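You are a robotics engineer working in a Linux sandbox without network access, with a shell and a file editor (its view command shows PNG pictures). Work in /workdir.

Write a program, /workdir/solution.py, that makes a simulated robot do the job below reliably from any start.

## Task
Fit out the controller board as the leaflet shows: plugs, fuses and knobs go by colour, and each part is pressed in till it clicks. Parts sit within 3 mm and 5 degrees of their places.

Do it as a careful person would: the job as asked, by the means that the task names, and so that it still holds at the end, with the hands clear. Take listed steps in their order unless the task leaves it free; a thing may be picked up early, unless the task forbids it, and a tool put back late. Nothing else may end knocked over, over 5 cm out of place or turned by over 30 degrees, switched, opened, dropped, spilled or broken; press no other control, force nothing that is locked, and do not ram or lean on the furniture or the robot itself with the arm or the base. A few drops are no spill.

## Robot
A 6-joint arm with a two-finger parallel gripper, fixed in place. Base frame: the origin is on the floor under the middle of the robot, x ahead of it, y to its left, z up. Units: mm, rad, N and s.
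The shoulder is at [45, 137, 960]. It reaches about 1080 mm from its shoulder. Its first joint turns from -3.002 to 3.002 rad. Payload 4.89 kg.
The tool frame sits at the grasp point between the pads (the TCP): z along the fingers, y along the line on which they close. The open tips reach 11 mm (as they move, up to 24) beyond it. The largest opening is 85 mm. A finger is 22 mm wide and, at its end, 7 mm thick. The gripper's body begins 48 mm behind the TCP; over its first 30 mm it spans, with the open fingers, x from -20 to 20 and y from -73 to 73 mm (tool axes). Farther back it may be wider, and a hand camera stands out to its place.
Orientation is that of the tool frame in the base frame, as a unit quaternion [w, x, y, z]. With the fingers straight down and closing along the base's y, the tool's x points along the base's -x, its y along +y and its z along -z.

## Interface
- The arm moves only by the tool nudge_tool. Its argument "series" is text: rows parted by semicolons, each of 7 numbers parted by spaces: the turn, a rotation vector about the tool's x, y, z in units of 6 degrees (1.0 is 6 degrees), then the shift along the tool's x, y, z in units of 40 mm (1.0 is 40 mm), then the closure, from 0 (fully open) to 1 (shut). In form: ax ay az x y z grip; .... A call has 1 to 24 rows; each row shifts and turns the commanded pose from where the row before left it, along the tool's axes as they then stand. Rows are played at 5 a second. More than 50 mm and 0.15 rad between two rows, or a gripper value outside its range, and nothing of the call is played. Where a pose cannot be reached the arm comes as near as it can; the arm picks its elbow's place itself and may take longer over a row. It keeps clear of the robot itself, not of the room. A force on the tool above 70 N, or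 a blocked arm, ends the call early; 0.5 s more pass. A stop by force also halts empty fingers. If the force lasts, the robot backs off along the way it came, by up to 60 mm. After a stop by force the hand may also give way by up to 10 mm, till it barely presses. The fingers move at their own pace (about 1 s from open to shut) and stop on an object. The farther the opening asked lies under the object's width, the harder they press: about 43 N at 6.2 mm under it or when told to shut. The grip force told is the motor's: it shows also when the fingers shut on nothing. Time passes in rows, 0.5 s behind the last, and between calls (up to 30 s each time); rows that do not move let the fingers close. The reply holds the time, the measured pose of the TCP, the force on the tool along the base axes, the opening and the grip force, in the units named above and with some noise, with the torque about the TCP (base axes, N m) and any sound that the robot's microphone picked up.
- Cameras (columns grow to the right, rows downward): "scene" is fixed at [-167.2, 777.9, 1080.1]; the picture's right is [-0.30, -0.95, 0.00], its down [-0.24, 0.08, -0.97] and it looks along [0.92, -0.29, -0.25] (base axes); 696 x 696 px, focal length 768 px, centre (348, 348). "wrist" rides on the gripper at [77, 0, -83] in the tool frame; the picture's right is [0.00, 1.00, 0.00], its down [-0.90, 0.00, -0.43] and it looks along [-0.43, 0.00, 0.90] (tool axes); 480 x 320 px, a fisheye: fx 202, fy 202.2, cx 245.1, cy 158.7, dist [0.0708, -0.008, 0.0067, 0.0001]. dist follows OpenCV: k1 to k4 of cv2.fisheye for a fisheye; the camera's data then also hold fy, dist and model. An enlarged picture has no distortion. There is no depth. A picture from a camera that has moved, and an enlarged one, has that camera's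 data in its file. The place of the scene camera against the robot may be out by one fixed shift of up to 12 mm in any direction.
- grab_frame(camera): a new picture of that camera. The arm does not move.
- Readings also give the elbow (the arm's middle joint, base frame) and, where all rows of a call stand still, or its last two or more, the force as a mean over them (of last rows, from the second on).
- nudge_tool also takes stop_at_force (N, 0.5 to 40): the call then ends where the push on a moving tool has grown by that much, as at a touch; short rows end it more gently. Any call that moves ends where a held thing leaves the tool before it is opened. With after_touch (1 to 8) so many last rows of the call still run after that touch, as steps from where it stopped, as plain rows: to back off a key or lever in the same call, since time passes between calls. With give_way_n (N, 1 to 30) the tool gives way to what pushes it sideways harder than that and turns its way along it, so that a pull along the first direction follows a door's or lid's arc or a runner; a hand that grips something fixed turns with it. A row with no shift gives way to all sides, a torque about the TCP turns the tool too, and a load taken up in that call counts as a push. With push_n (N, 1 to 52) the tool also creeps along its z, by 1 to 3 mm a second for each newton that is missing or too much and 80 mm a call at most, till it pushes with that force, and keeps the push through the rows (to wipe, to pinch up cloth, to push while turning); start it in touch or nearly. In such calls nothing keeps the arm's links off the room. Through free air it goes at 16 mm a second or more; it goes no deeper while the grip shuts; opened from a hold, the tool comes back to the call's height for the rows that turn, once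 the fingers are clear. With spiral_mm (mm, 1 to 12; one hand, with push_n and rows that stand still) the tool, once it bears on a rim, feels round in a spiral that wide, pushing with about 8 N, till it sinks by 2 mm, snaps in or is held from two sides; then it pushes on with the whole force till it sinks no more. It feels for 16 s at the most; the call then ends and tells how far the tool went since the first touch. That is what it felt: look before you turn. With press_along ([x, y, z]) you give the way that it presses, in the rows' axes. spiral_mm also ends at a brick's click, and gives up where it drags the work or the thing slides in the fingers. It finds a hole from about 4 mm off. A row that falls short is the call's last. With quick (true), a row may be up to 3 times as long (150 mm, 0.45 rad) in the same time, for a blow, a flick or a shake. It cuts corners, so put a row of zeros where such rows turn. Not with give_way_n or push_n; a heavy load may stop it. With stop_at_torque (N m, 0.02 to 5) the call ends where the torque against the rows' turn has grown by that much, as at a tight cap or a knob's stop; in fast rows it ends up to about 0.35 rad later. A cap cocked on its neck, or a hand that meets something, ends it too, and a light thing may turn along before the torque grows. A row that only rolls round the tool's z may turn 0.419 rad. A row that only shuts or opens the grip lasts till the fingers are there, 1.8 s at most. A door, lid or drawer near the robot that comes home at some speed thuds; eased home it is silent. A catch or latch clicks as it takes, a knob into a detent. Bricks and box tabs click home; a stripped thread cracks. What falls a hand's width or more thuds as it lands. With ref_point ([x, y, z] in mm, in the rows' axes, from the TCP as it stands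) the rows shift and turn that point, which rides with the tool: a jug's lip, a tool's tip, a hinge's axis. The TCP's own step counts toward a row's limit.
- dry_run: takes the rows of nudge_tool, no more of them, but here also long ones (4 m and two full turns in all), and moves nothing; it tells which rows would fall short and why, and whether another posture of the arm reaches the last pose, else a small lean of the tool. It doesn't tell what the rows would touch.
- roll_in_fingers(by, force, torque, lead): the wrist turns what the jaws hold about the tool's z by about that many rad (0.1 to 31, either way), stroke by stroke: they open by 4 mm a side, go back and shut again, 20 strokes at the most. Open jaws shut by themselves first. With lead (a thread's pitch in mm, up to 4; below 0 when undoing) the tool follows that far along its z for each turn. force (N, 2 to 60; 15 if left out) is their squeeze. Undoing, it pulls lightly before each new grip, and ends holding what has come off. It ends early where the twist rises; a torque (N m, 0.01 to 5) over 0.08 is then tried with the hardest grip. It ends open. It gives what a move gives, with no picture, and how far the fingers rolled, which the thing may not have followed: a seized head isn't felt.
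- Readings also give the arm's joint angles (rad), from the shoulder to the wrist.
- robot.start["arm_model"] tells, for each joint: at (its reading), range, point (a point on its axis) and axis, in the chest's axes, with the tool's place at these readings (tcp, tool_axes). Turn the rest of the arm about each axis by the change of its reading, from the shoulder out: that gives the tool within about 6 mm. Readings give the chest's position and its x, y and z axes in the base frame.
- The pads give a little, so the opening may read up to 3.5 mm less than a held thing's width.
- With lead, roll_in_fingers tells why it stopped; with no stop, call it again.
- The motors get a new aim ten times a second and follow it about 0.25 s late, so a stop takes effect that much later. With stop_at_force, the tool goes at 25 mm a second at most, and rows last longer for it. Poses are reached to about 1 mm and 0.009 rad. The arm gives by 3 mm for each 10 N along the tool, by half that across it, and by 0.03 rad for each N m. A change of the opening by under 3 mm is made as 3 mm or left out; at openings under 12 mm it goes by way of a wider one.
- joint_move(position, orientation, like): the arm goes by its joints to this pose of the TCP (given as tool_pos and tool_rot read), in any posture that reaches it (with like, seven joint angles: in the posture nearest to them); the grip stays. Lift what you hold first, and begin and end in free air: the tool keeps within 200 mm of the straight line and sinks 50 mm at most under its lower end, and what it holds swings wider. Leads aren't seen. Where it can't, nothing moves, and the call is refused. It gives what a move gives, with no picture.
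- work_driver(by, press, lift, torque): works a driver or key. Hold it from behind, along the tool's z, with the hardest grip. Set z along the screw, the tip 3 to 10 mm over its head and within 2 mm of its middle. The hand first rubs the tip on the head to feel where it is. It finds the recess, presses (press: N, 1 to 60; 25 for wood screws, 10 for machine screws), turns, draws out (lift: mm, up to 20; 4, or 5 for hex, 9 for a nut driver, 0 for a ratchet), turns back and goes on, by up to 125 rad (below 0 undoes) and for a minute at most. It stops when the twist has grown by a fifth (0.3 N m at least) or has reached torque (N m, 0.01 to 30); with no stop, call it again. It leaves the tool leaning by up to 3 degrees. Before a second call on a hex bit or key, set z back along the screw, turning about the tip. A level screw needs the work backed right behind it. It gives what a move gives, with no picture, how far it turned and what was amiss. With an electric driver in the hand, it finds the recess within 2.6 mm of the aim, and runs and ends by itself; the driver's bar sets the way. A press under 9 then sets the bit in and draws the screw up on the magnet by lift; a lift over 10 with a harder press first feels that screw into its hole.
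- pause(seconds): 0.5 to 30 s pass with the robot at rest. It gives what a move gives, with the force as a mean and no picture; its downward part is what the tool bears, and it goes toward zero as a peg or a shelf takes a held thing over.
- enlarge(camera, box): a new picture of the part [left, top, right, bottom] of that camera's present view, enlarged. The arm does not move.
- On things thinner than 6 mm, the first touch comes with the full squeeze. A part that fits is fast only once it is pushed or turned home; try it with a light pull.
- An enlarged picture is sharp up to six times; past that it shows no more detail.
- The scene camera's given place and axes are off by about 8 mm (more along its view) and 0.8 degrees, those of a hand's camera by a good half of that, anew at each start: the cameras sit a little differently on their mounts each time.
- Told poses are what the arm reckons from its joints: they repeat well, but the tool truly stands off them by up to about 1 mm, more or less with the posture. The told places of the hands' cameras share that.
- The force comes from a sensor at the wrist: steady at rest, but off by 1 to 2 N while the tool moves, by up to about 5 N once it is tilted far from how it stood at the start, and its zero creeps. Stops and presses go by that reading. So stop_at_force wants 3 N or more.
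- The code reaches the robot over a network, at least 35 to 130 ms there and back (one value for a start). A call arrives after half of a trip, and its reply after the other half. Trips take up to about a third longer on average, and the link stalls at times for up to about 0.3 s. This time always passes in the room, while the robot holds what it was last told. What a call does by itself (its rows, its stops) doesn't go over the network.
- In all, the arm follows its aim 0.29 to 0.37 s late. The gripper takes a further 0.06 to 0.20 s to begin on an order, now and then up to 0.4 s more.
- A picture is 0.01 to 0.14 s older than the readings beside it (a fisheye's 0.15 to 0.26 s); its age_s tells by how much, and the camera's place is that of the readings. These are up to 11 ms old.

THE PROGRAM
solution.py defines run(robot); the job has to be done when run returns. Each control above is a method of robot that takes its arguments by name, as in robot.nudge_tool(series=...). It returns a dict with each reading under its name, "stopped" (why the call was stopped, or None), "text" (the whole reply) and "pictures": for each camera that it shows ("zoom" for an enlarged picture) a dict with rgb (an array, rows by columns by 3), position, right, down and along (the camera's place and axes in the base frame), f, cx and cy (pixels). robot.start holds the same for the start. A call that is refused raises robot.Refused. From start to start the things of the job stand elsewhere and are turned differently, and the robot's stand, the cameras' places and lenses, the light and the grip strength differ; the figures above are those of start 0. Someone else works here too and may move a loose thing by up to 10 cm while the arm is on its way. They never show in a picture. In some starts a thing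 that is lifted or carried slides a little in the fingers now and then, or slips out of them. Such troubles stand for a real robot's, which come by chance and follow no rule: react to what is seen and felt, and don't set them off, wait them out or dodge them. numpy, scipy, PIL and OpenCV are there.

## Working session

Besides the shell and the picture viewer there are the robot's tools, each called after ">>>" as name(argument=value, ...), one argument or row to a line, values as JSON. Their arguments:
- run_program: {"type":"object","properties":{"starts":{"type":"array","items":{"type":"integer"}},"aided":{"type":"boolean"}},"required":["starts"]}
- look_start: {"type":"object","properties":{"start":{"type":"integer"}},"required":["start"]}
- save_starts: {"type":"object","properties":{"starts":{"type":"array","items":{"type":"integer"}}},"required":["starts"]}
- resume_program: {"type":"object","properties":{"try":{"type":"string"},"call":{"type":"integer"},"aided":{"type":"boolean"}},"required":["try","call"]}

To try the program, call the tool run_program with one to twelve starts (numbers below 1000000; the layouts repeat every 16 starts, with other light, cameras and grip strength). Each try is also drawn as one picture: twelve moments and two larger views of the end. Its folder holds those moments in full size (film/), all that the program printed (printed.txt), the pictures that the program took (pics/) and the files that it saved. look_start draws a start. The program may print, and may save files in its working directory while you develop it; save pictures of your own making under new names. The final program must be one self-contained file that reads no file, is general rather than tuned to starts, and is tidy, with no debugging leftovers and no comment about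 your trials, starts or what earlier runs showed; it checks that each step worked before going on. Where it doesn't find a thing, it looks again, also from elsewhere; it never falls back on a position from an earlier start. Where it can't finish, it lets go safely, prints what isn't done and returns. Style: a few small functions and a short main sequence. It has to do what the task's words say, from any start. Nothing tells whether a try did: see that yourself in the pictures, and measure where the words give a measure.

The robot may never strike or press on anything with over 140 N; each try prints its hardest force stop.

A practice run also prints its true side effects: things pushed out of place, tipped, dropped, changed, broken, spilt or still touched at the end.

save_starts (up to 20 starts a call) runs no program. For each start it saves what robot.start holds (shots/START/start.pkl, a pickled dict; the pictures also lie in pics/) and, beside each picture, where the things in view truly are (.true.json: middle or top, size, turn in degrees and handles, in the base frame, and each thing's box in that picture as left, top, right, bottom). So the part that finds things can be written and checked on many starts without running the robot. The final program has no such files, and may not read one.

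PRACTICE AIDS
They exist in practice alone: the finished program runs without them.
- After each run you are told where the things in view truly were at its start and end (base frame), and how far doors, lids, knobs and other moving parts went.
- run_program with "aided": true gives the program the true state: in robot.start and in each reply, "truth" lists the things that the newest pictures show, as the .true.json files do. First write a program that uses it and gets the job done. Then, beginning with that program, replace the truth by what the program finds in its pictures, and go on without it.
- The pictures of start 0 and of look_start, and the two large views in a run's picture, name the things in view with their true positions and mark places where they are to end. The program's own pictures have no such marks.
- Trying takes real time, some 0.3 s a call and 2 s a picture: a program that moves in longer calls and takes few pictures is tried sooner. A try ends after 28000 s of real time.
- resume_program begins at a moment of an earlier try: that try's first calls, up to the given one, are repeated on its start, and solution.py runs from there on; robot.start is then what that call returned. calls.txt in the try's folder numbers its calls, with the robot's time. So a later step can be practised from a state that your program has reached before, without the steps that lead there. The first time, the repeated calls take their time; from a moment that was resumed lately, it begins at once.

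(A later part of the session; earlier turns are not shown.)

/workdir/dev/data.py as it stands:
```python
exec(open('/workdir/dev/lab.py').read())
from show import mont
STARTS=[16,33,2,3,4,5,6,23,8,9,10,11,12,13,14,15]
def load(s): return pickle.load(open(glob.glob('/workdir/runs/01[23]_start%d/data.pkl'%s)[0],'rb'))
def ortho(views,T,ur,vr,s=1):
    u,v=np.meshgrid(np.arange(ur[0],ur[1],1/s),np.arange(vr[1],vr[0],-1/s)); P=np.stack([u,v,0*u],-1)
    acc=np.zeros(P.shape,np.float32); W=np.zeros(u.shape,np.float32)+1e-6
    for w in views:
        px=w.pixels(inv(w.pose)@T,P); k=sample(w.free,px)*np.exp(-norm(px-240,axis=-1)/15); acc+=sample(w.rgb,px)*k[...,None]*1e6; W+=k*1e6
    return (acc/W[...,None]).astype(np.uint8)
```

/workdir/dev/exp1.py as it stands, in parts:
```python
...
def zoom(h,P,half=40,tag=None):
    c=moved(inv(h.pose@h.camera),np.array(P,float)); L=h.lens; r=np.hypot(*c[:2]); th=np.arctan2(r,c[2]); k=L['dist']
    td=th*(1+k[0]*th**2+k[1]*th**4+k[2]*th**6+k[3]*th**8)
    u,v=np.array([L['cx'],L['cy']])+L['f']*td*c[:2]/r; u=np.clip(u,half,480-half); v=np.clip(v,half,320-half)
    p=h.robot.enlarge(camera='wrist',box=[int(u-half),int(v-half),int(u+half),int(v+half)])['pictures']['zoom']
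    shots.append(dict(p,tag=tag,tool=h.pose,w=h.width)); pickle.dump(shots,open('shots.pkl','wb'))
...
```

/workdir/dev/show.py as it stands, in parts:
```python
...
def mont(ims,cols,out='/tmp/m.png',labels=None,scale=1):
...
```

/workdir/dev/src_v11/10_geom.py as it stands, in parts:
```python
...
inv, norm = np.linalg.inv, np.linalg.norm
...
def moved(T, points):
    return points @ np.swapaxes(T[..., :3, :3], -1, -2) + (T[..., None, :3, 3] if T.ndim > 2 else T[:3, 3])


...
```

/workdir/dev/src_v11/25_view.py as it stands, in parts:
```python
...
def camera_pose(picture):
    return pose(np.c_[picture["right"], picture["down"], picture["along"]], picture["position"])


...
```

>>> run_program(
  starts=[312,313,314,315,316,317,320,321,322,323,325,327],
  aided=false,
)

```text
start 312: the program ran to its end; ended at 1285 s after 587 calls; force stops 0; side effects: none; picture: runs/032_start312/film.png
truly, at the start (base frame, mm): green terminal plug middle [570.0, 771.0, 757.0], turned 155.0 degrees; orange terminal plug middle [521.0, 705.0, 757.0], turned -131.0 degrees; blue terminal plug middle [523.0, 625.0, 768.0], turned -45.0 degrees; grey terminal plug middle [570.0, 610.0, 763.0], turned -62.0 degrees; white relay middle [454.0, 590.0, 767.0], turned -34.0 degrees; white relay middle [403.0, 707.0, 761.0], turned 117.0 degrees; white relay middle [379.0, 680.0, 762.0], turned -32.0 degrees; red fuse middle [416.0, 557.0, 767.0], turned -45.0 degrees; blue fuse middle [402.0, 501.0, 755.0], turned -77.0 degrees; yellow fuse middle [352.0, 629.0, 759.0], turned -49.0 degrees; plug-in transformer middle [830.0, 202.0, 767.0], turned -157.0 degrees; purple driver card middle [669.0, 236.0, 760.0], turned 129.0 degrees; purple driver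 card middle [614.0, 287.0, 760.0], turned -98.0 degrees; red knob middle [757.0, 201.0, 764.0], turned -39.0 degrees; white knob middle [693.0, 290.0, 764.0], turned -45.0 degrees; blue knob middle [732.0, 251.0, 764.0], turned -45.0 degrees
truly, at the end (base frame, mm): green terminal plug middle [598.0, 542.0, 784.0], turned 135.0 degrees; orange terminal plug middle [631.0, 509.0, 784.0], turned 135.0 degrees; blue terminal plug middle [666.0, 474.0, 784.0], turned -45.0 degrees; grey terminal plug middle [704.0, 435.0, 784.0], turned 135.0 degrees; white relay middle [612.0, 459.0, 787.0], turned 135.0 degrees; white relay middle [587.0, 484.0, 787.0], turned 135.0 degrees; white relay middle [561.0, 510.0, 787.0], turned 135.0 degrees; red fuse middle [522.0, 475.0, 783.0], turned 135.0 degrees; blue fuse middle [544.0, 453.0, 783.0], turned 135.0 degrees; yellow fuse middle [566.0, 431.0, 783.0], turned 135.0 degrees; plug-in transformer middle [639.0, 431.0, 787.0], turned 135.0 degrees; purple driver card middle [665.0, 382.0, 792.0], turned 135.0 degrees; purple driver card middle [690.0, 407.0, 792.0], turned 135.0 degrees; red knob middle [592.0, 402.0, 786.0], turned -43.0 degrees; white knob middle [617.0, 377.0, 786.0], turned -65.0 degrees; blue knob middle [643.0, 351.0, 786.0], turned -45.0 degrees
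purple card: stopped in row 15: the held thing left the tool; the commanded pose is now the measured one
purple card: the part has moved
purple card: the grip missed
All parts are fitted.

start 313: the program ran to its end; ended at 1581 s after 734 calls; force stops 0; side effects: none; picture: runs/032_start313/film.png
truly, at the start (base frame, mm): green terminal plug middle [499.0, 923.0, 757.0], turned -146.0 degrees; orange terminal plug middle [542.0, 820.0, 760.0], turned 73.0 degrees; blue terminal plug middle [590.0, 748.0, 763.0], turned 87.0 degrees; grey terminal plug middle [590.0, 700.0, 768.0], turned -45.0 degrees; white relay middle [485.0, 718.0, 767.0], turned 153.0 degrees; white relay middle [375.0, 727.0, 764.0], turned 8.0 degrees; white relay middle [389.0, 663.0, 763.0], turned -135.0 degrees; red fuse middle [458.0, 708.0, 759.0], turned -48.0 degrees; blue fuse middle [445.0, 596.0, 753.0], turned 26.0 degrees; yellow fuse middle [419.0, 738.0, 759.0], turned 97.0 degrees; plug-in transformer middle [902.0, 322.0, 764.0], turned 63.0 degrees; purple driver card middle [828.0, 502.0, 764.0], turned -58.0 degrees; purple driver card middle [745.0, 360.0, 763.0], turned -179.0 degrees; red knob middle [827.0, 349.0, 764.0], turned -143.0 degrees; white knob middle [667.0, 369.0, 760.0], turned -51.0 degrees; blue knob middle [712.0, 325.0, 758.0], turned -172.0 degrees
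truly, at the end (base frame, mm): green terminal plug middle [634.0, 647.0, 784.0], turned -46.0 degrees; orange terminal plug middle [666.0, 615.0, 784.0], turned 135.0 degrees; blue terminal plug middle [702.0, 580.0, 784.0], turned 135.0 degrees; grey terminal plug middle [740.0, 542.0, 784.0], turned -45.0 degrees; white relay middle [647.0, 565.0, 787.0], turned 135.0 degrees; white relay middle [622.0, 590.0, 787.0], turned 135.0 degrees; white relay middle [596.0, 616.0, 787.0], turned 135.0 degrees; red fuse middle [557.0, 582.0, 783.0], turned 135.0 degrees; blue fuse middle [580.0, 559.0, 783.0], turned 135.0 degrees; yellow fuse middle [602.0, 537.0, 783.0], turned 136.0 degrees; plug-in transformer middle [675.0, 537.0, 787.0], turned 135.0 degrees; purple driver card middle [726.0, 513.0, 792.0], turned 135.0 degrees; purple driver card middle [700.0, 488.0, 792.0], turned 136.0 degrees; red knob middle [627.0, 508.0, 786.0], turned -136.0 degrees; white knob middle [653.0, 483.0, 786.0], turned -90.0 degrees; blue knob middle [678.0, 457.0, 786.0], turned 118.0 degrees
green plug: stopped in row 7: the held thing left the tool; the commanded pose is now the measured one
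All parts are fitted.

start 314: the program ran to its end; ended at 1332 s after 616 calls; force stops 0; side effects: none; picture: runs/032_start314/film.png
truly, at the start (base frame, mm): green terminal plug middle [544.0, 758.0, 757.0], turned -101.0 degrees; orange terminal plug middle [577.0, 704.0, 762.0], turned 178.0 degrees; blue terminal plug middle [558.0, 661.0, 768.0], turned -45.0 degrees; grey terminal plug middle [608.0, 668.0, 763.0], turned 83.0 degrees; white relay middle [461.0, 626.0, 766.0], turned 128.0 degrees; white relay middle [527.0, 555.0, 764.0], turned -52.0 degrees; white relay middle [459.0, 570.0, 764.0], turned -76.0 degrees; red fuse middle [409.0, 594.0, 759.0], turned 71.0 degrees; blue fuse middle [493.0, 475.0, 753.0], turned -20.0 degrees; yellow fuse middle [412.0, 632.0, 767.0], turned -45.0 degrees; plug-in transformer middle [887.0, 282.0, 770.0], turned 116.0 degrees; purple driver card middle [702.0, 341.0, 763.0], turned -141.0 degrees; purple driver card middle [822.0, 180.0, 760.0], turned 167.0 degrees; red knob middle [814.0, 268.0, 764.0], turned 65.0 degrees; white knob middle [777.0, 312.0, 764.0], turned 85.0 degrees; blue knob middle [754.0, 238.0, 764.0], turned 134.0 degrees
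truly, at the end (base frame, mm): green terminal plug middle [634.0, 577.0, 784.0], turned 134.0 degrees; orange terminal plug middle [666.0, 545.0, 784.0], turned 136.0 degrees; blue terminal plug middle [702.0, 509.0, 784.0], turned -45.0 degrees; grey terminal plug middle [740.0, 471.0, 784.0], turned 135.0 degrees; white relay middle [622.0, 520.0, 787.0], turned 135.0 degrees; white relay middle [596.0, 545.0, 787.0], turned 135.0 degrees; white relay middle [647.0, 494.0, 787.0], turned 135.0 degrees; red fuse middle [557.0, 511.0, 783.0], turned 135.0 degrees; blue fuse middle [579.0, 489.0, 783.0], turned 135.0 degrees; yellow fuse middle [602.0, 466.0, 783.0], turned 135.0 degrees; plug-in transformer middle [675.0, 467.0, 787.0], turned 135.0 degrees; purple driver card middle [726.0, 443.0, 792.0], turned 135.0 degrees; purple driver card middle [700.0, 417.0, 792.0], turned 135.0 degrees; red knob middle [627.0, 438.0, 786.0], turned 84.0 degrees; white knob middle [653.0, 412.0, 786.0], turned 90.0 degrees; blue knob middle [678.0, 387.0, 786.0], turned 137.0 degrees
grey plug: the part has moved
All parts are fitted.

start 315: the program ran to its end; ended at 1394 s after 633 calls; force stops 0; side effects: none; picture: runs/032_start315/film.png
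truly, at the start (base frame, mm): green terminal plug middle [532.0, 687.0, 768.0], turned -45.0 degrees; orange terminal plug middle [576.0, 680.0, 763.0], turned 92.0 degrees; blue terminal plug middle [594.0, 625.0, 768.0], turned -45.0 degrees; grey terminal plug middle [649.0, 648.0, 757.0], turned -74.0 degrees; white relay middle [488.0, 677.0, 767.0], turned 163.0 degrees; white relay middle [510.0, 573.0, 764.0], turned 128.0 degrees; white relay middle [487.0, 602.0, 765.0], turned -42.0 degrees; red fuse middle [478.0, 491.0, 753.0], turned -69.0 degrees; blue fuse middle [518.0, 450.0, 753.0], turned 177.0 degrees; yellow fuse middle [428.0, 618.0, 759.0], turned -70.0 degrees; plug-in transformer middle [588.0, 374.0, 764.0], turned 46.0 degrees; purple driver card middle [829.0, 359.0, 766.0], turned 157.0 degrees; purple driver card middle [954.0, 248.0, 761.0], turned -98.0 degrees; red knob middle [841.0, 212.0, 764.0], turned -45.0 degrees; white knob middle [732.0, 230.0, 758.0], turned 84.0 degrees; blue knob middle [800.0, 226.0, 764.0], turned 111.0 degrees
truly, at the end (base frame, mm): green terminal plug middle [669.0, 541.0, 784.0], turned -45.0 degrees; orange terminal plug middle [702.0, 509.0, 784.0], turned 135.0 degrees; blue terminal plug middle [737.0, 474.0, 784.0], turned -45.0 degrees; grey terminal plug middle [775.0, 435.0, 784.0], turned 135.0 degrees; white relay middle [683.0, 458.0, 787.0], turned 135.0 degrees; white relay middle [632.0, 510.0, 787.0], turned 135.0 degrees; white relay middle [657.0, 484.0, 787.0], turned 135.0 degrees; red fuse middle [592.0, 476.0, 783.0], turned 135.0 degrees; blue fuse middle [615.0, 453.0, 783.0], turned 136.0 degrees; yellow fuse middle [637.0, 431.0, 783.0], turned 136.0 degrees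; plug-in transformer middle [710.0, 431.0, 787.0], turned 135.0 degrees; purple driver card middle [761.0, 407.0, 792.0], turned 135.0 degrees; purple driver card middle [736.0, 381.0, 792.0], turned 135.0 degrees; red knob middle [663.0, 402.0, 786.0], turned -68.0 degrees; white knob middle [688.0, 377.0, 786.0], turned 35.0 degrees; blue knob middle [714.0, 351.0, 786.0], turned 113.0 degrees
blue fuse: something is in the fingers' way
All parts are fitted.

start 316: the program ran to its end; ended at 1094 s after 502 calls; force stops 0; side effects: none; picture: runs/032_start316/film.png
truly, at the start (base frame, mm): green terminal plug middle [477.0, 673.0, 763.0], turned 24.0 degrees; orange terminal plug middle [590.0, 696.0, 757.0], turned 29.0 degrees; blue terminal plug middle [558.0, 590.0, 768.0], turned -45.0 degrees; grey terminal plug middle [613.0, 616.0, 757.0], turned 2.0 degrees; white relay middle [416.0, 611.0, 766.0], turned 21.0 degrees; white relay middle [537.0, 489.0, 766.0], turned -100.0 degrees; white relay middle [445.0, 503.0, 764.0], turned -119.0 degrees; red fuse middle [487.0, 525.0, 759.0], turned 116.0 degrees; blue fuse middle [490.0, 483.0, 767.0], turned -45.0 degrees; yellow fuse middle [371.0, 561.0, 759.0], turned -29.0 degrees; plug-in transformer middle [777.0, 305.0, 770.0], turned -170.0 degrees; purple driver card middle [849.0, 306.0, 765.0], turned -120.0 degrees; purple driver card middle [597.0, 309.0, 760.0], turned 158.0 degrees; red knob middle [835.0, 169.0, 764.0], turned -155.0 degrees; white knob middle [793.0, 239.0, 764.0], turned -98.0 degrees; blue knob middle [751.0, 160.0, 762.0], turned 177.0 degrees
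truly, at the end (base frame, mm): green terminal plug middle [634.0, 506.0, 784.0], turned 135.0 degrees; orange terminal plug middle [666.0, 474.0, 784.0], turned 136.0 degrees; blue terminal plug middle [701.0, 439.0, 784.0], turned -45.0 degrees; grey terminal plug middle [740.0, 401.0, 784.0], turned 136.0 degrees; white relay middle [596.0, 474.0, 787.0], turned 135.0 degrees; white relay middle [621.0, 449.0, 787.0], turned 135.0 degrees; white relay middle [647.0, 424.0, 787.0], turned 135.0 degrees; red fuse middle [556.0, 441.0, 783.0], turned 135.0 degrees; blue fuse middle [579.0, 418.0, 783.0], turned -45.0 degrees; yellow fuse middle [602.0, 395.0, 783.0], turned 134.0 degrees; plug-in transformer middle [675.0, 396.0, 787.0], turned 135.0 degrees; purple driver card middle [726.0, 372.0, 792.0], turned 136.0 degrees; purple driver card middle [700.0, 346.0, 792.0], turned 136.0 degrees; red knob middle [627.0, 367.0, 786.0], turned -160.0 degrees; white knob middle [653.0, 342.0, 786.0], turned -129.0 degrees; blue knob middle [678.0, 316.0, 786.0], turned 148.0 degrees
All parts are fitted.

start 317: the program ran to its end; ended at 1619 s after 754 calls; force stops 0; side effects: none; picture: runs/032_start317/film.png
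truly, at the start (base frame, mm): green terminal plug middle [474.0, 700.0, 760.0], turned -53.0 degrees; orange terminal plug middle [573.0, 644.0, 760.0], turned 22.0 degrees; blue terminal plug middle [559.0, 590.0, 768.0], turned -45.0 degrees; grey terminal plug middle [613.0, 588.0, 763.0], turned -151.0 degrees; white relay middle [482.0, 582.0, 767.0], turned 111.0 degrees; white relay middle [492.0, 505.0, 764.0], turned -133.0 degrees; white relay middle [471.0, 452.0, 764.0], turned 145.0 degrees; red fuse middle [389.0, 505.0, 753.0], turned 75.0 degrees; blue fuse middle [511.0, 460.0, 759.0], turned 45.0 degrees; yellow fuse middle [368.0, 557.0, 759.0], turned 119.0 degrees; plug-in transformer middle [866.0, 173.0, 767.0], turned -139.0 degrees; purple driver card middle [834.0, 133.0, 761.0], turned -97.0 degrees; purple driver card middle [790.0, 328.0, 766.0], turned -149.0 degrees; red knob middle [798.0, 196.0, 764.0], turned -94.0 degrees; white knob middle [649.0, 253.0, 758.0], turned -103.0 degrees; blue knob middle [701.0, 196.0, 758.0], turned 107.0 degrees
truly, at the end (base frame, mm): green terminal plug middle [634.0, 506.0, 784.0], turned 136.0 degrees; orange terminal plug middle [666.0, 473.0, 784.0], turned 135.0 degrees; blue terminal plug middle [701.0, 438.0, 784.0], turned -45.0 degrees; grey terminal plug middle [740.0, 400.0, 784.0], turned 135.0 degrees; white relay middle [647.0, 423.0, 787.0], turned 135.0 degrees; white relay middle [596.0, 474.0, 787.0], turned 135.0 degrees; white relay middle [622.0, 448.0, 787.0], turned 136.0 degrees; red fuse middle [557.0, 440.0, 783.0], turned 135.0 degrees; blue fuse middle [579.0, 417.0, 783.0], turned 135.0 degrees; yellow fuse middle [602.0, 395.0, 783.0], turned 135.0 degrees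; plug-in transformer middle [675.0, 396.0, 787.0], turned 135.0 degrees; purple driver card middle [700.0, 346.0, 792.0], turned -45.0 degrees; purple driver card middle [726.0, 371.0, 792.0], turned 135.0 degrees; red knob middle [627.0, 367.0, 786.0], turned -150.0 degrees; white knob middle [653.0, 341.0, 786.0], turned -169.0 degrees; blue knob middle [678.0, 316.0, 786.0], turned 49.0 degrees
white relay: stopped in row 4: the held thing left the tool; the commanded pose is now the measured one
red fuse: something is in the fingers' way
red fuse: something is in the fingers' way
red fuse: something is in the fingers' way
red fuse: something is in the fingers' way
red fuse: something is in the fingers' way
red fuse: something is in the fingers' way
All parts are fitted.

start 320: the program ran to its end; ended at 1815 s after 840 calls; force stops 0; side effects: none; picture: runs/032_start320/film.png
truly, at the start (base frame, mm): green terminal plug middle [547.0, 813.0, 758.0], turned 94.0 degrees; orange terminal plug middle [562.0, 752.0, 763.0], turned -29.0 degrees; blue terminal plug middle [641.0, 721.0, 758.0], turned -62.0 degrees; grey terminal plug middle [625.0, 665.0, 768.0], turned -45.0 degrees; white relay middle [457.0, 608.0, 764.0], turned 94.0 degrees; white relay middle [505.0, 645.0, 764.0], turned 175.0 degrees; white relay middle [692.0, 678.0, 758.0], turned -96.0 degrees; red fuse middle [478.0, 566.0, 753.0], turned -141.0 degrees; blue fuse middle [504.0, 559.0, 759.0], turned 27.0 degrees; yellow fuse middle [360.0, 672.0, 753.0], turned 120.0 degrees; plug-in transformer middle [642.0, 392.0, 765.0], turned 66.0 degrees; purple driver card middle [817.0, 405.0, 763.0], turned 48.0 degrees; purple driver card middle [886.0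, 278.0, 763.0], turned 94.0 degrees; red knob middle [846.0, 247.0, 764.0], turned -31.0 degrees; white knob middle [756.0, 355.0, 764.0], turned -45.0 degrees; blue knob middle [794.0, 242.0, 758.0], turned 23.0 degrees
truly, at the end (base frame, mm): green terminal plug middle [669.0, 612.0, 784.0], turned 135.0 degrees; orange terminal plug middle [702.0, 580.0, 784.0], turned 135.0 degrees; blue terminal plug middle [737.0, 545.0, 784.0], turned -45.0 degrees; grey terminal plug middle [775.0, 507.0, 784.0], turned -45.0 degrees; white relay middle [657.0, 555.0, 787.0], turned 135.0 degrees; white relay middle [683.0, 530.0, 787.0], turned 135.0 degrees; white relay middle [632.0, 581.0, 787.0], turned -45.0 degrees; red fuse middle [592.0, 547.0, 783.0], turned 135.0 degrees; blue fuse middle [615.0, 524.0, 783.0], turned 135.0 degrees; yellow fuse middle [638.0, 501.0, 783.0], turned 135.0 degrees; plug-in transformer middle [710.0, 502.0, 787.0], turned 135.0 degrees; purple driver card middle [736.0, 453.0, 792.0], turned 136.0 degrees; purple driver card middle [761.0, 478.0, 792.0], turned 135.0 degrees; red knob middle [663.0, 473.0, 786.0], turned -14.0 degrees; white knob middle [688.0, 448.0, 786.0], turned -101.0 degrees; blue knob middle [714.0, 422.0, 786.0], turned -23.0 degrees
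blue plug: stopped in row 24: the held thing left the tool; the commanded pose is now the measured one
white relay: stopped in row 4: the held thing left the tool; the commanded pose is now the measured one
purple card: stopped in row 7: the held thing left the tool; the commanded pose is now the measured one
All parts are fitted.

start 321: the program ran to its end; ended at 1582 s after 702 calls; force stops 0; side effects: none; picture: runs/032_start321/film.png
truly, at the start (base frame, mm): green terminal plug middle [533.0, 797.0, 763.0], turned 47.0 degrees; orange terminal plug middle [527.0, 762.0, 768.0], turned -45.0 degrees; blue terminal plug middle [558.0, 731.0, 768.0], turned -45.0 degrees; grey terminal plug middle [617.0, 748.0, 757.0], turned -51.0 degrees; white relay middle [457.0, 718.0, 767.0], turned -54.0 degrees; white relay middle [353.0, 680.0, 758.0], turned 126.0 degrees; white relay middle [398.0, 731.0, 764.0], turned -68.0 degrees; red fuse middle [435.0, 601.0, 753.0], turned -165.0 degrees; blue fuse middle [485.0, 607.0, 759.0], turned 42.0 degrees; yellow fuse middle [408.0, 657.0, 759.0], turned -153.0 degrees; plug-in transformer middle [939.0, 375.0, 767.0], turned 11.0 degrees; purple driver card middle [746.0, 438.0, 763.0], turned 97.0 degrees; purple driver card middle [756.0, 275.0, 759.0], turned 93.0 degrees; red knob middle [838.0, 311.0, 764.0], turned -69.0 degrees; white knob middle [706.0, 376.0, 764.0], turned -169.0 degrees; blue knob middle [781.0, 352.0, 764.0], turned -55.0 degrees
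truly, at the end (base frame, mm): green terminal plug middle [634.0, 648.0, 784.0], turned -45.0 degrees; orange terminal plug middle [666.0, 616.0, 784.0], turned -45.0 degrees; blue terminal plug middle [701.0, 580.0, 784.0], turned -45.0 degrees; grey terminal plug middle [740.0, 542.0, 784.0], turned 135.0 degrees; white relay middle [647.0, 565.0, 787.0], turned 135.0 degrees; white relay middle [596.0, 616.0, 787.0], turned 135.0 degrees; white relay middle [622.0, 591.0, 787.0], turned 135.0 degrees; red fuse middle [556.0, 582.0, 783.0], turned 135.0 degrees; blue fuse middle [579.0, 560.0, 783.0], turned 135.0 degrees; yellow fuse middle [602.0, 537.0, 783.0], turned 134.0 degrees; plug-in transformer middle [675.0, 538.0, 787.0], turned -45.0 degrees; purple driver card middle [700.0, 488.0, 792.0], turned 135.0 degrees; purple driver card middle [725.0, 514.0, 792.0], turned 135.0 degrees; red knob middle [627.0, 509.0, 786.0], turned -55.0 degrees; white knob middle [653.0, 483.0, 786.0], turned -172.0 degrees; blue knob middle [678.0, 458.0, 786.0], turned -97.0 degrees
green plug: stopped in row 5: the held thing left the tool; the commanded pose is now the measured one
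red fuse: something is in the fingers' way
All parts are fitted.

start 322: the program ran to its end; ended at 2889 s after 1723 calls; force stops 0; side effects: none; picture: runs/032_start322/film.png
truly, at the start (base frame, mm): green terminal plug middle [478.0, 767.0, 757.0], turned -78.0 degrees; orange terminal plug middle [494.0, 643.0, 762.0], turned 83.0 degrees; blue terminal plug middle [536.0, 672.0, 757.0], turned -71.0 degrees; grey terminal plug middle [519.0, 559.0, 768.0], turned -45.0 degrees; white relay middle [469.0, 568.0, 764.0], turned -122.0 degrees; white relay middle [333.0, 489.0, 758.0], turned 66.0 degrees; white relay middle [366.0, 675.0, 758.0], turned 0.0 degrees; red fuse middle [380.0, 522.0, 767.0], turned -45.0 degrees; blue fuse middle [412.0, 530.0, 759.0], turned 20.0 degrees; yellow fuse middle [313.0, 570.0, 759.0], turned 123.0 degrees; plug-in transformer middle [711.0, 309.0, 772.0], turned -49.0 degrees; purple driver card middle [681.0, 172.0, 763.0], turned 30.0 degrees; purple driver card middle [607.0, 229.0, 760.0], turned -138.0 degrees; red knob middle [751.0, 212.0, 764.0], turned -72.0 degrees; white knob middle [658.0, 255.0, 764.0], turned -45.0 degrees; blue knob middle [632.0, 188.0, 760.0], turned -34.0 degrees
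truly, at the end (base frame, mm): green terminal plug middle [563.0, 506.0, 784.0], turned 135.0 degrees; orange terminal plug middle [595.0, 473.0, 784.0], turned 135.0 degrees; blue terminal plug middle [631.0, 438.0, 784.0], turned 135.0 degrees; grey terminal plug middle [669.0, 399.0, 784.0], turned -45.0 degrees; white relay middle [576.0, 423.0, 787.0], turned 136.0 degrees; white relay middle [551.0, 448.0, 787.0], turned 135.0 degrees; white relay middle [525.0, 474.0, 787.0], turned -46.0 degrees; red fuse middle [486.0, 440.0, 783.0], turned 135.0 degrees; blue fuse middle [509.0, 417.0, 783.0], turned 135.0 degrees; yellow fuse middle [531.0, 395.0, 783.0], turned 135.0 degrees; plug-in transformer middle [680.0, 278.0, 770.0], turned 108.0 degrees; purple driver card middle [655.0, 371.0, 792.0], turned 135.0 degrees; purple driver card middle [629.0, 346.0, 792.0], turned -45.0 degrees; red knob middle [556.0, 366.0, 786.0], turned -51.0 degrees; white knob middle [582.0, 341.0, 786.0], turned -46.0 degrees; blue knob middle [607.0, 316.0, 786.0], turned -151.0 degrees
copper transformer: stopped in row 6: the held thing left the tool; the commanded pose is now the measured one
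white relay: the part has moved
white knob: something is in the fingers' way
Not fitted: copper transformer

start 323: the program ran to its end; ended at 1409 s after 644 calls; force stops 0; side effects: none; picture: runs/032_start323/film.png
truly, at the start (base frame, mm): green terminal plug middle [567.0, 652.0, 768.0], turned -45.0 degrees; orange terminal plug middle [598.0, 621.0, 768.0], turned -45.0 degrees; blue terminal plug middle [643.0, 625.0, 763.0], turned -128.0 degrees; grey terminal plug middle [660.0, 559.0, 768.0], turned -45.0 degrees; white relay middle [550.0, 443.0, 764.0], turned 172.0 degrees; white relay middle [529.0, 666.0, 764.0], turned -126.0 degrees; white relay middle [499.0, 501.0, 764.0], turned 37.0 degrees; red fuse middle [572.0, 536.0, 762.0], turned -27.0 degrees; blue fuse middle [557.0, 506.0, 759.0], turned -79.0 degrees; yellow fuse middle [508.0, 584.0, 759.0], turned -119.0 degrees; plug-in transformer middle [842.0, 272.0, 770.0], turned -32.0 degrees; purple driver card middle [906.0, 214.0, 764.0], turned -166.0 degrees; purple driver card middle [764.0, 243.0, 763.0], turned 89.0 degrees; red knob middle [869.0, 146.0, 764.0], turned 79.0 degrees; white knob middle [782.0, 192.0, 758.0], turned -90.0 degrees; blue knob middle [834.0, 182.0, 764.0], turned 9.0 degrees
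truly, at the end (base frame, mm): green terminal plug middle [705.0, 506.0, 784.0], turned -45.0 degrees; orange terminal plug middle [737.0, 474.0, 784.0], turned -45.0 degrees; blue terminal plug middle [773.0, 438.0, 784.0], turned 135.0 degrees; grey terminal plug middle [811.0, 400.0, 784.0], turned -45.0 degrees; white relay middle [693.0, 449.0, 787.0], turned 136.0 degrees; white relay middle [718.0, 423.0, 787.0], turned 136.0 degrees; white relay middle [667.0, 474.0, 787.0], turned 135.0 degrees; red fuse middle [628.0, 440.0, 783.0], turned 134.0 degrees; blue fuse middle [651.0, 417.0, 783.0], turned 135.0 degrees; yellow fuse middle [673.0, 395.0, 783.0], turned -45.0 degrees; plug-in transformer middle [746.0, 396.0, 787.0], turned -45.0 degrees; purple driver card middle [771.0, 346.0, 792.0], turned 135.0 degrees; purple driver card middle [797.0, 372.0, 792.0], turned 135.0 degrees; red knob middle [698.0, 367.0, 786.0], turned 56.0 degrees; white knob middle [724.0, 341.0, 786.0], turned -144.0 degrees; blue knob middle [749.0, 316.0, 786.0], turned 30.0 degrees
yellow fuse: the grip missed
All parts are fitted.

start 325: the program ran to its end; ended at 1500 s after 674 calls; force stops 0; side effects: none; picture: runs/032_start325/film.png
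truly, at the start (base frame, mm): green terminal plug middle [489.0, 793.0, 757.0], turned 162.0 degrees; orange terminal plug middle [607.0, 767.0, 757.0], turned -67.0 degrees; blue terminal plug middle [559.0, 660.0, 768.0], turned -45.0 degrees; grey terminal plug middle [608.0, 677.0, 761.0], turned 147.0 degrees; white relay middle [488.0, 649.0, 767.0], turned 18.0 degrees; white relay middle [569.0, 400.0, 761.0], turned 87.0 degrees; white relay middle [478.0, 691.0, 766.0], turned 152.0 degrees; red fuse middle [441.0, 615.0, 759.0], turned 102.0 degrees; blue fuse middle [467.0, 568.0, 759.0], turned 56.0 degrees; yellow fuse middle [350.0, 640.0, 757.0], turned -153.0 degrees; plug-in transformer middle [801.0, 181.0, 767.0], turned -45.0 degrees; purple driver card middle [885.0, 245.0, 761.0], turned 4.0 degrees; purple driver card middle [816.0, 431.0, 765.0], turned -128.0 degrees; red knob middle [838.0, 269.0, 764.0], turned 163.0 degrees; white knob middle [776.0, 292.0, 764.0], turned 66.0 degrees; blue knob middle [750.0, 221.0, 760.0], turned -30.0 degrees
truly, at the end (base frame, mm): green terminal plug middle [634.0, 577.0, 784.0], turned 135.0 degrees; orange terminal plug middle [667.0, 544.0, 784.0], turned 135.0 degrees; blue terminal plug middle [702.0, 509.0, 784.0], turned -45.0 degrees; grey terminal plug middle [740.0, 471.0, 784.0], turned 135.0 degrees; white relay middle [647.0, 494.0, 787.0], turned 135.0 degrees; white relay middle [596.0, 545.0, 787.0], turned 135.0 degrees; white relay middle [622.0, 520.0, 787.0], turned 135.0 degrees; red fuse middle [557.0, 511.0, 783.0], turned 135.0 degrees; blue fuse middle [580.0, 488.0, 783.0], turned 135.0 degrees; yellow fuse middle [602.0, 466.0, 783.0], turned 136.0 degrees;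 plug-in transformer middle [675.0, 467.0, 787.0], turned -45.0 degrees; purple driver card middle [700.0, 417.0, 792.0], turned 135.0 degrees; purple driver card middle [726.0, 443.0, 792.0], turned 135.0 degrees; red knob middle [627.0, 438.0, 786.0], turned 177.0 degrees; white knob middle [653.0, 412.0, 786.0], turned 39.0 degrees; blue knob middle [678.0, 387.0, 786.0], turned -152.0 degrees
All parts are fitted.

start 327: the program ran to its end; ended at 1258 s after 570 calls; force stops 0; side effects: none; picture: runs/032_start327/film.png
truly, at the start (base frame, mm): green terminal plug middle [537.0, 672.0, 763.0], turned -33.0 degrees; orange terminal plug middle [598.0, 621.0, 768.0], turned -45.0 degrees; blue terminal plug middle [678.0, 618.0, 757.0], turned -102.0 degrees; grey terminal plug middle [660.0, 559.0, 768.0], turned -45.0 degrees; white relay middle [608.0, 372.0, 762.0], turned 114.0 degrees; white relay middle [570.0, 527.0, 767.0], turned -152.0 degrees; white relay middle [730.0, 573.0, 758.0], turned -25.0 degrees; red fuse middle [528.0, 467.0, 759.0], turned 177.0 degrees; blue fuse middle [560.0, 411.0, 753.0], turned 125.0 degrees; yellow fuse middle [423.0, 590.0, 753.0], turned 52.0 degrees; plug-in transformer middle [920.0, 323.0, 772.0], turned 39.0 degrees; purple driver card middle [963.0, 205.0, 763.0], turned 33.0 degrees; purple driver card middle [1014.0, 229.0, 760.0], turned -28.0 degrees; red knob middle [898.0, 154.0, 764.0], turned -81.0 degrees; white knob middle [751.0, 221.0, 758.0], turned 34.0 degrees; blue knob middle [869.0, 241.0, 764.0], turned -140.0 degrees
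truly, at the end (base frame, mm): green terminal plug middle [705.0, 506.0, 784.0], turned 135.0 degrees; orange terminal plug middle [738.0, 473.0, 784.0], turned -45.0 degrees; blue terminal plug middle [773.0, 438.0, 784.0], turned 135.0 degrees; grey terminal plug middle [811.0, 400.0, 784.0], turned -45.0 degrees; white relay middle [667.0, 474.0, 787.0], turned 136.0 degrees; white relay middle [719.0, 424.0, 787.0], turned 135.0 degrees; white relay middle [693.0, 448.0, 787.0], turned 136.0 degrees; red fuse middle [628.0, 441.0, 783.0], turned 136.0 degrees; blue fuse middle [651.0, 417.0, 783.0], turned 135.0 degrees; yellow fuse middle [673.0, 395.0, 783.0], turned 135.0 degrees; plug-in transformer middle [746.0, 396.0, 787.0], turned -45.0 degrees; purple driver card middle [797.0, 372.0, 792.0], turned 136.0 degrees; purple driver card middle [772.0, 346.0, 792.0], turned 135.0 degrees; red knob middle [699.0, 367.0, 786.0], turned -74.0 degrees; white knob middle [724.0, 341.0, 786.0], turned -37.0 degrees; blue knob middle [749.0, 316.0, 786.0], turned -166.0 degrees
All parts are fitted.
```

```bash
cd /workdir; ls runs/032_start322/pics | wc -l; awk '{print $1,$2,$4}' runs/032_start322/calls.txt | awk '{s=s substr($3,1,1)} NR%100==0{print NR,$2,s; s=""} END{print s}'; cat dev/kv.py; cat runs/032_start322/pics/$(ls runs/032_start322/pics | grep zoom.json | head -1)
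```

```text
1404
100 207.0 gnenenenenenenenenenenenenenenenenenenenenenenenenenenenenenennenenennenenennnnennnnnnennnnnnnenenen
200 431.5 ennnennnnnnnnnnnnnenenennnennnnnnennnnnnnenenennennnennnnnnennnnnnnenenennennennnnnennnnnnnnenenenen
300 584.8 enenenenenenenenenennennnnnnnnnenenenenenenenenenenenenenenenenenenenenenenenenenenenenenenenenenene
400 720.6 nenenenenenenenenenenenenenenenenenenenenenenenenenenenenenenenenenenenenenenenenenenenenenenenenene
500 856.9 nenenenenenenenenenenenenenenenenenenenenenenenenenenenenenenenenenenenenenenenenenenenenenenenenene
600 991.4 nenenenenenenenenenenenenenenenenenenenenenenenenenenenenenenenenenenenenenenenenenenenenenenenenene
700 1125.0 nenenenenenenenenenenenenenenenenenenenenenenenenenenenenenenenenenenenenenenenenenenenenenenenenene
800 1325.3 nenenenenenenenenenenenenenenenenennennnennnnnnennnnnnnnenenenennnennnnnnnennnnnnnnenenenennnnnnnnen
900 1552.9 enennennnnennnnnnnnnnnnenenennennnnnenennennnennnnnnennnnnnnnenenennennnennnnnnennnnnnnnenenenennnen
1000 1767.9 nnnnnnnnnnnenenennnennnnnennnnnnnenenenennnnnnnnenenenennnnnnnnenenenennnennnnnnennnnnnnnenenenennne
1100 1980.3 nnnnnnnnnnnnenenennnennnnnnennnnnnnnennenenennennnnnnnnnnnnenenennnennnnnnennnnnnnnenenenennennnnnen
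1200 2166.4 nnnnnnnenenenennennnnnenenenenenenenenenenennennnnnennnnnnnenenenennnennnnnnennnnnnnnnnenenenenenene
1300 2308.7 nenenenenenenenenenenenenenenenenenenenenenenenenenenenenenenenenenenenenenenenenenenenennnenenenene
1400 2442.4 nenenenenenenenenenenenenenenenenenenenenenenenenenenenenenenenenenenenenenenenenenenenenenenenenene
1500 2575.6 nenenenenenenenenenenenenenenenenenenenenenenenenenenenenenenenenenenenenenenenenenenenenenenenenene
1600 2715.0 nenenenenenenenenenenennnenenenenenenenenenenenenenenenenenenenenenenenenenenenenenenenenenenenenene
1700 2855.6 nenenenenenenenenenenenenenenenenenenenenenenenenenenenenenenenenenenenenenenennnenenenenenenenenene
nenenenenenenenenenenen
exec(open('data.py').read())
K=kit(); run=glob.glob('/workdir/runs/'+sys.argv[1])[0]; ims=[];lab=[]
size=int(os.environ.get('S',380)); crop=int(os.environ.get('C',190))
for n in sys.argv[2:]:
    k=pickle.load(open(run+'/k%03d.pkl'%int(n.rstrip('r')),'rb'))
    for d in k['views']:
        v=unpack(d); v.rgb=(np.sqrt(v.rgb/255.)*255).astype(np.uint8)
        if k['T'] is None or n.endswith('r'): ims.append(cv2.resize(v.rgb,(size,size),interpolation=cv2.INTER_AREA))
        elif k['part'] is None: ims.append(cv2.resize(draw(v,BOARD,k['T']),(size,size),interpolation=cv2.INTER_AREA))
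        else: ims.append(draw(v,K[k['part']].shape,k['T'],crop,size))
        lab.append(n+' '+k['tag'])
mont(ims,min(len(ims),1520//size),labels=lab)
{"position": [462.0, 320.3, 1105.1], "right": [-0.5723, 0.8201, -0.0003], "down": [0.741, 0.5172, 0.4282], "along": [0.3512, 0.2449, -0.9037], "f": 420.5, "cx": 240.1, "cy": 241.7, "age_s": 0.185}
```

View /workdir/runs/032_start322/film.png

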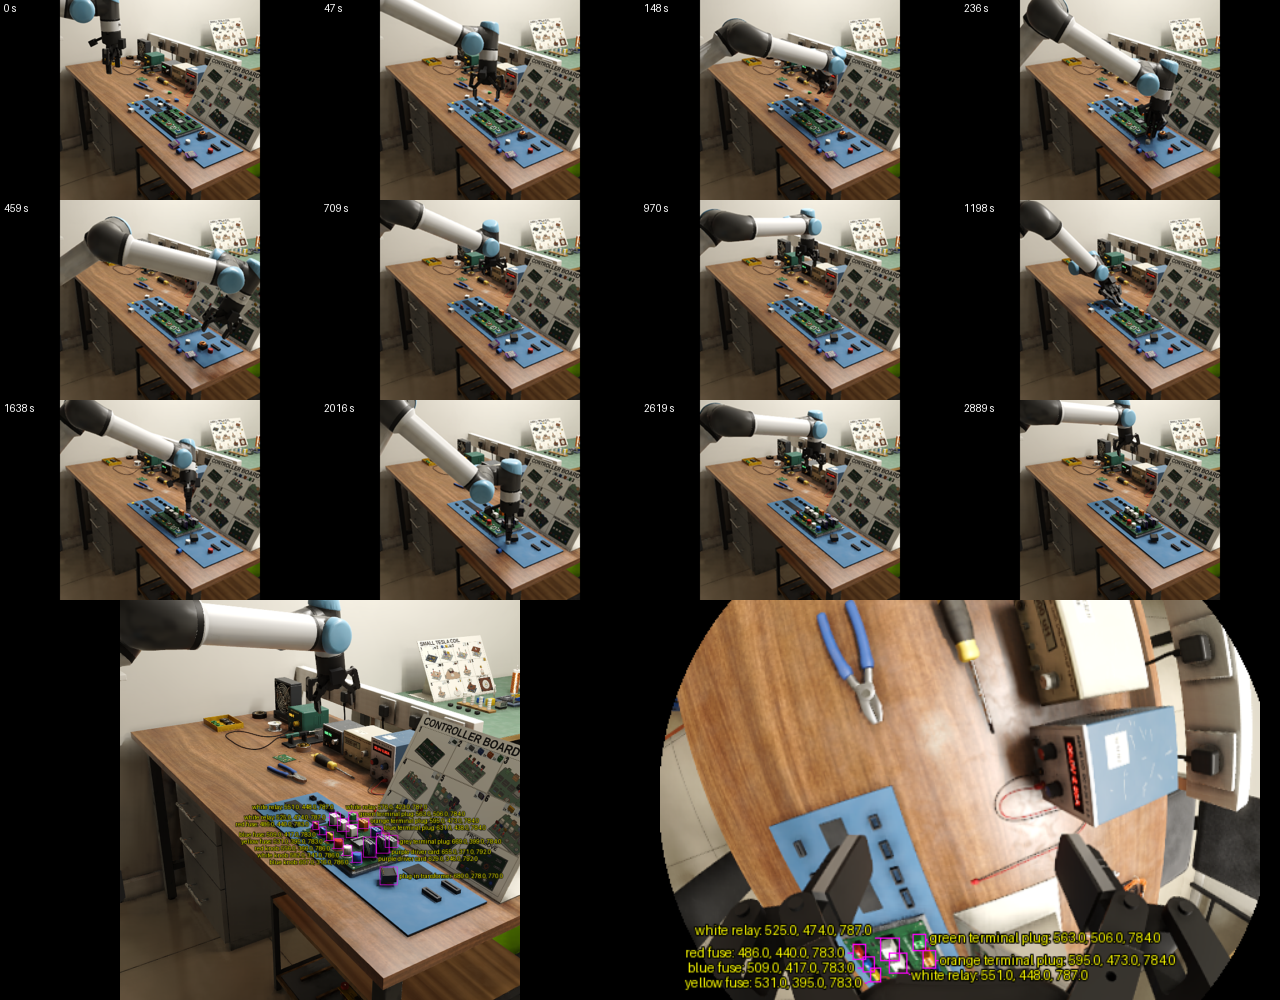

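```bash
cd /workdir/dev; cat > t_322.py <<'E'
exec(open('data.py').read())
from PIL import Image
R='/workdir/runs/032_start322/pics/'
def pic(f):
    d=json.load(open(f)); d['rgb']=np.array(Image.open(f[:-4]+'png').convert('RGB')); return d
F=sorted(glob.glob(R+'*zoom.json'),key=lambda f:int(os.path.basename(f).split('_')[0]))
if __name__=='__main__':
    P=np.array([680,278,770.]); ims=[];lab=[]
    for i,f in enumerate(F):
        d=json.load(open(f)); T=camera_pose(d); q=moved(inv(T),P); uv=d['f']*q[:2]/q[2]+240
        if 95<i<330 and q[2]>0 and (abs(uv-240)<190).all():
            im=pic(f)['rgb']; k=250/(60*d['f']/q[2]); A=np.array([[k,0,125-k*uv[0]],[0,k,125-k*uv[1]]])
            ims.append((np.sqrt(cv2.warpAffine(im,A,(250,250),flags=cv2.INTER_CUBIC)/255.)*255).astype(np.uint8)); lab.append('%d %s'%(i,os.path.basename(f)[:4]))
    print(len(F),len(ims)); mont(ims[:24],6,labels=lab[:24])
E
cat show.py | head -20; python3 t_322.py
```

```text
import cv2,numpy as np
def mont(ims,cols,out='/tmp/m.png',labels=None,scale=1):
    if scale!=1: ims=[cv2.resize(i,None,fx=scale,fy=scale,interpolation=cv2.INTER_AREA if scale<1 else cv2.INTER_CUBIC) for i in ims]
    h=max(i.shape[0] for i in ims); w=max(i.shape[1] for i in ims)
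    rows=-(-len(ims)//cols); M=np.zeros((rows*h,cols*w,3),np.uint8)
    for k,i in enumerate(ims):
        y,x=k//cols*h,k%cols*w
        M[y:y+i.shape[0],x:x+i.shape[1]]=i if i.ndim==3 else i[...,None]
        if labels: cv2.putText(M,str(labels[k]),(x+3,y+12),0,0.42,(255,255,0),1)
    cv2.imwrite(out,M[...,::-1])
699 32
```

View /tmp/m.png

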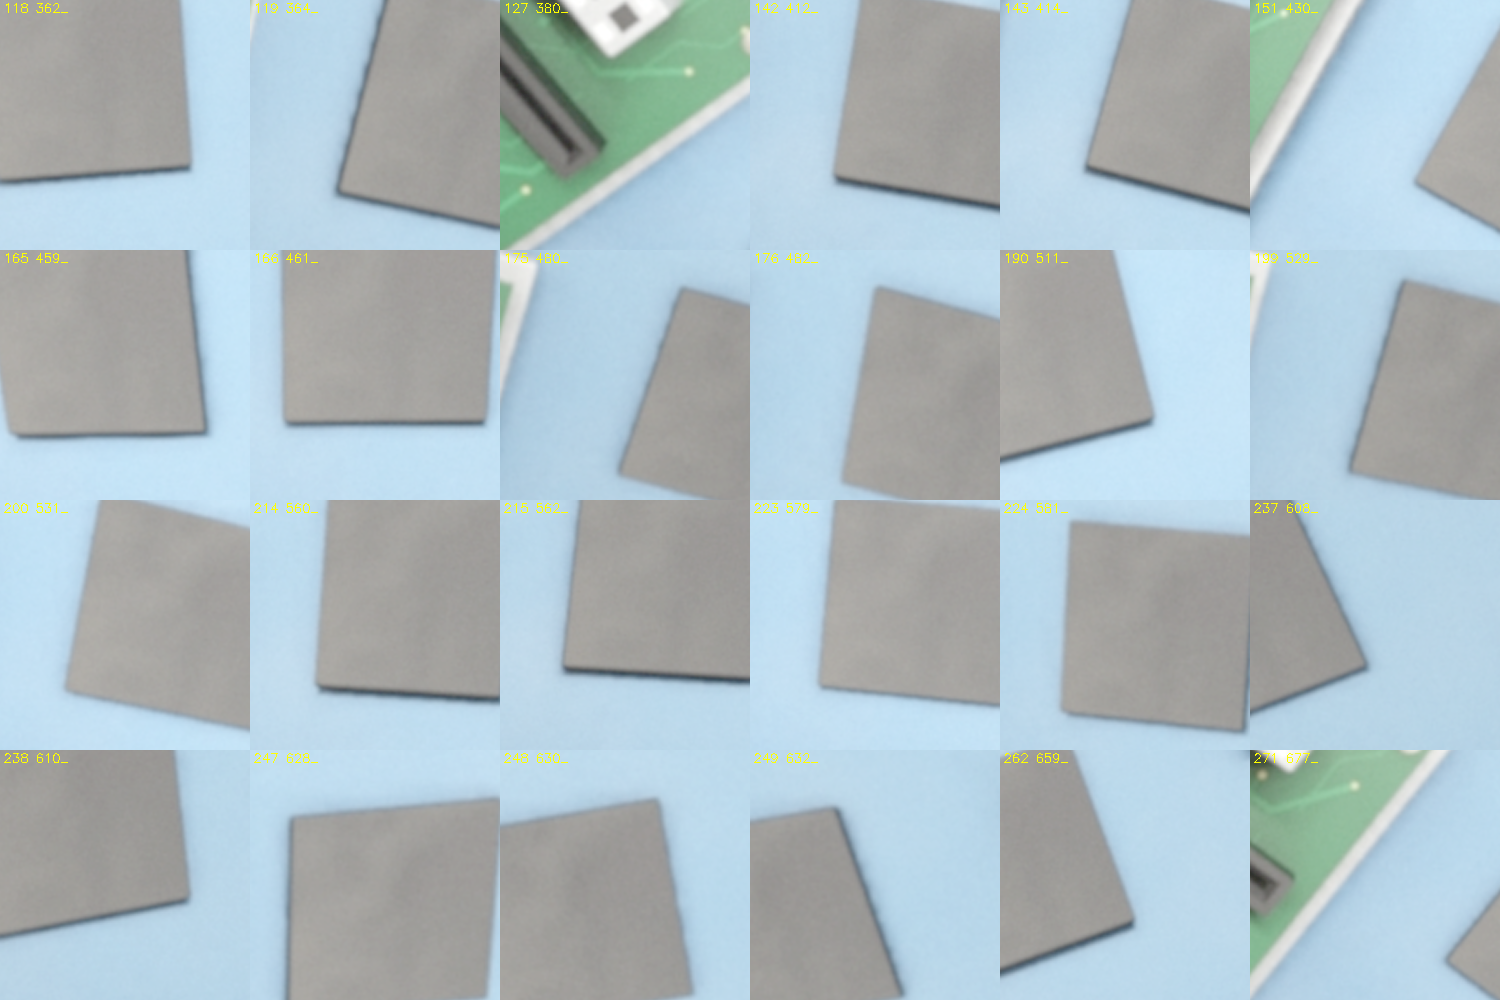

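```bash
cd /workdir/dev; cat > /tmp/q.py <<'E'
import os; os.chdir('/workdir/dev'); __name__='x'
exec(open('t_322.py').read())
for i in (118,119,127,224): print(F[i],open(F[i]).read())
mont([pic(F[i])['rgb'] for i in (117,118,119,127,223,224)],3,labels=[117,118,119,127,223,224])
E
python3 /tmp/q.py
```

```text
/workdir/runs/032_start322/pics/362_zoom.json {"position": [680.4, 329.7, 1015.4], "right": [0.6359, -0.7539, 0.1652], "down": [-0.7666, -0.5924, 0.2478], "along": [-0.0889, -0.2843, -0.9546], "f": 474.3, "cx": 246.5, "cy": 386.3, "age_s": 0.207}
/workdir/runs/032_start322/pics/364_zoom.json {"position": [597.7, 411.4, 1015.1], "right": [0.8168, -0.5568, 0.151], "down": [-0.5748, -0.7627, 0.2965], "along": [-0.05, -0.329, -0.943], "f": 473.7, "cx": 246.4, "cy": 389.2, "age_s": 0.186}
/workdir/runs/032_start322/pics/380_zoom.json {"position": [706.0, 452.0, 1015.3], "right": [0.9829, 0.1789, 0.0452], "down": [0.1498, -0.9166, 0.3705], "along": [0.1077, -0.3574, -0.9277], "f": 474.3, "cx": 246.5, "cy": 386.3, "age_s": 0.193}
/workdir/runs/032_start322/pics/581_zoom.json {"position": [832.3, 263.6, 1015.4], "right": [0.7671, -0.6291, -0.1255], "down": [-0.6231, -0.7773, 0.0882], "along": [-0.153, 0.0106, -0.9882], "f": 473.7, "cx": 246.4, "cy": 389.2, "age_s": 0.194}
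```

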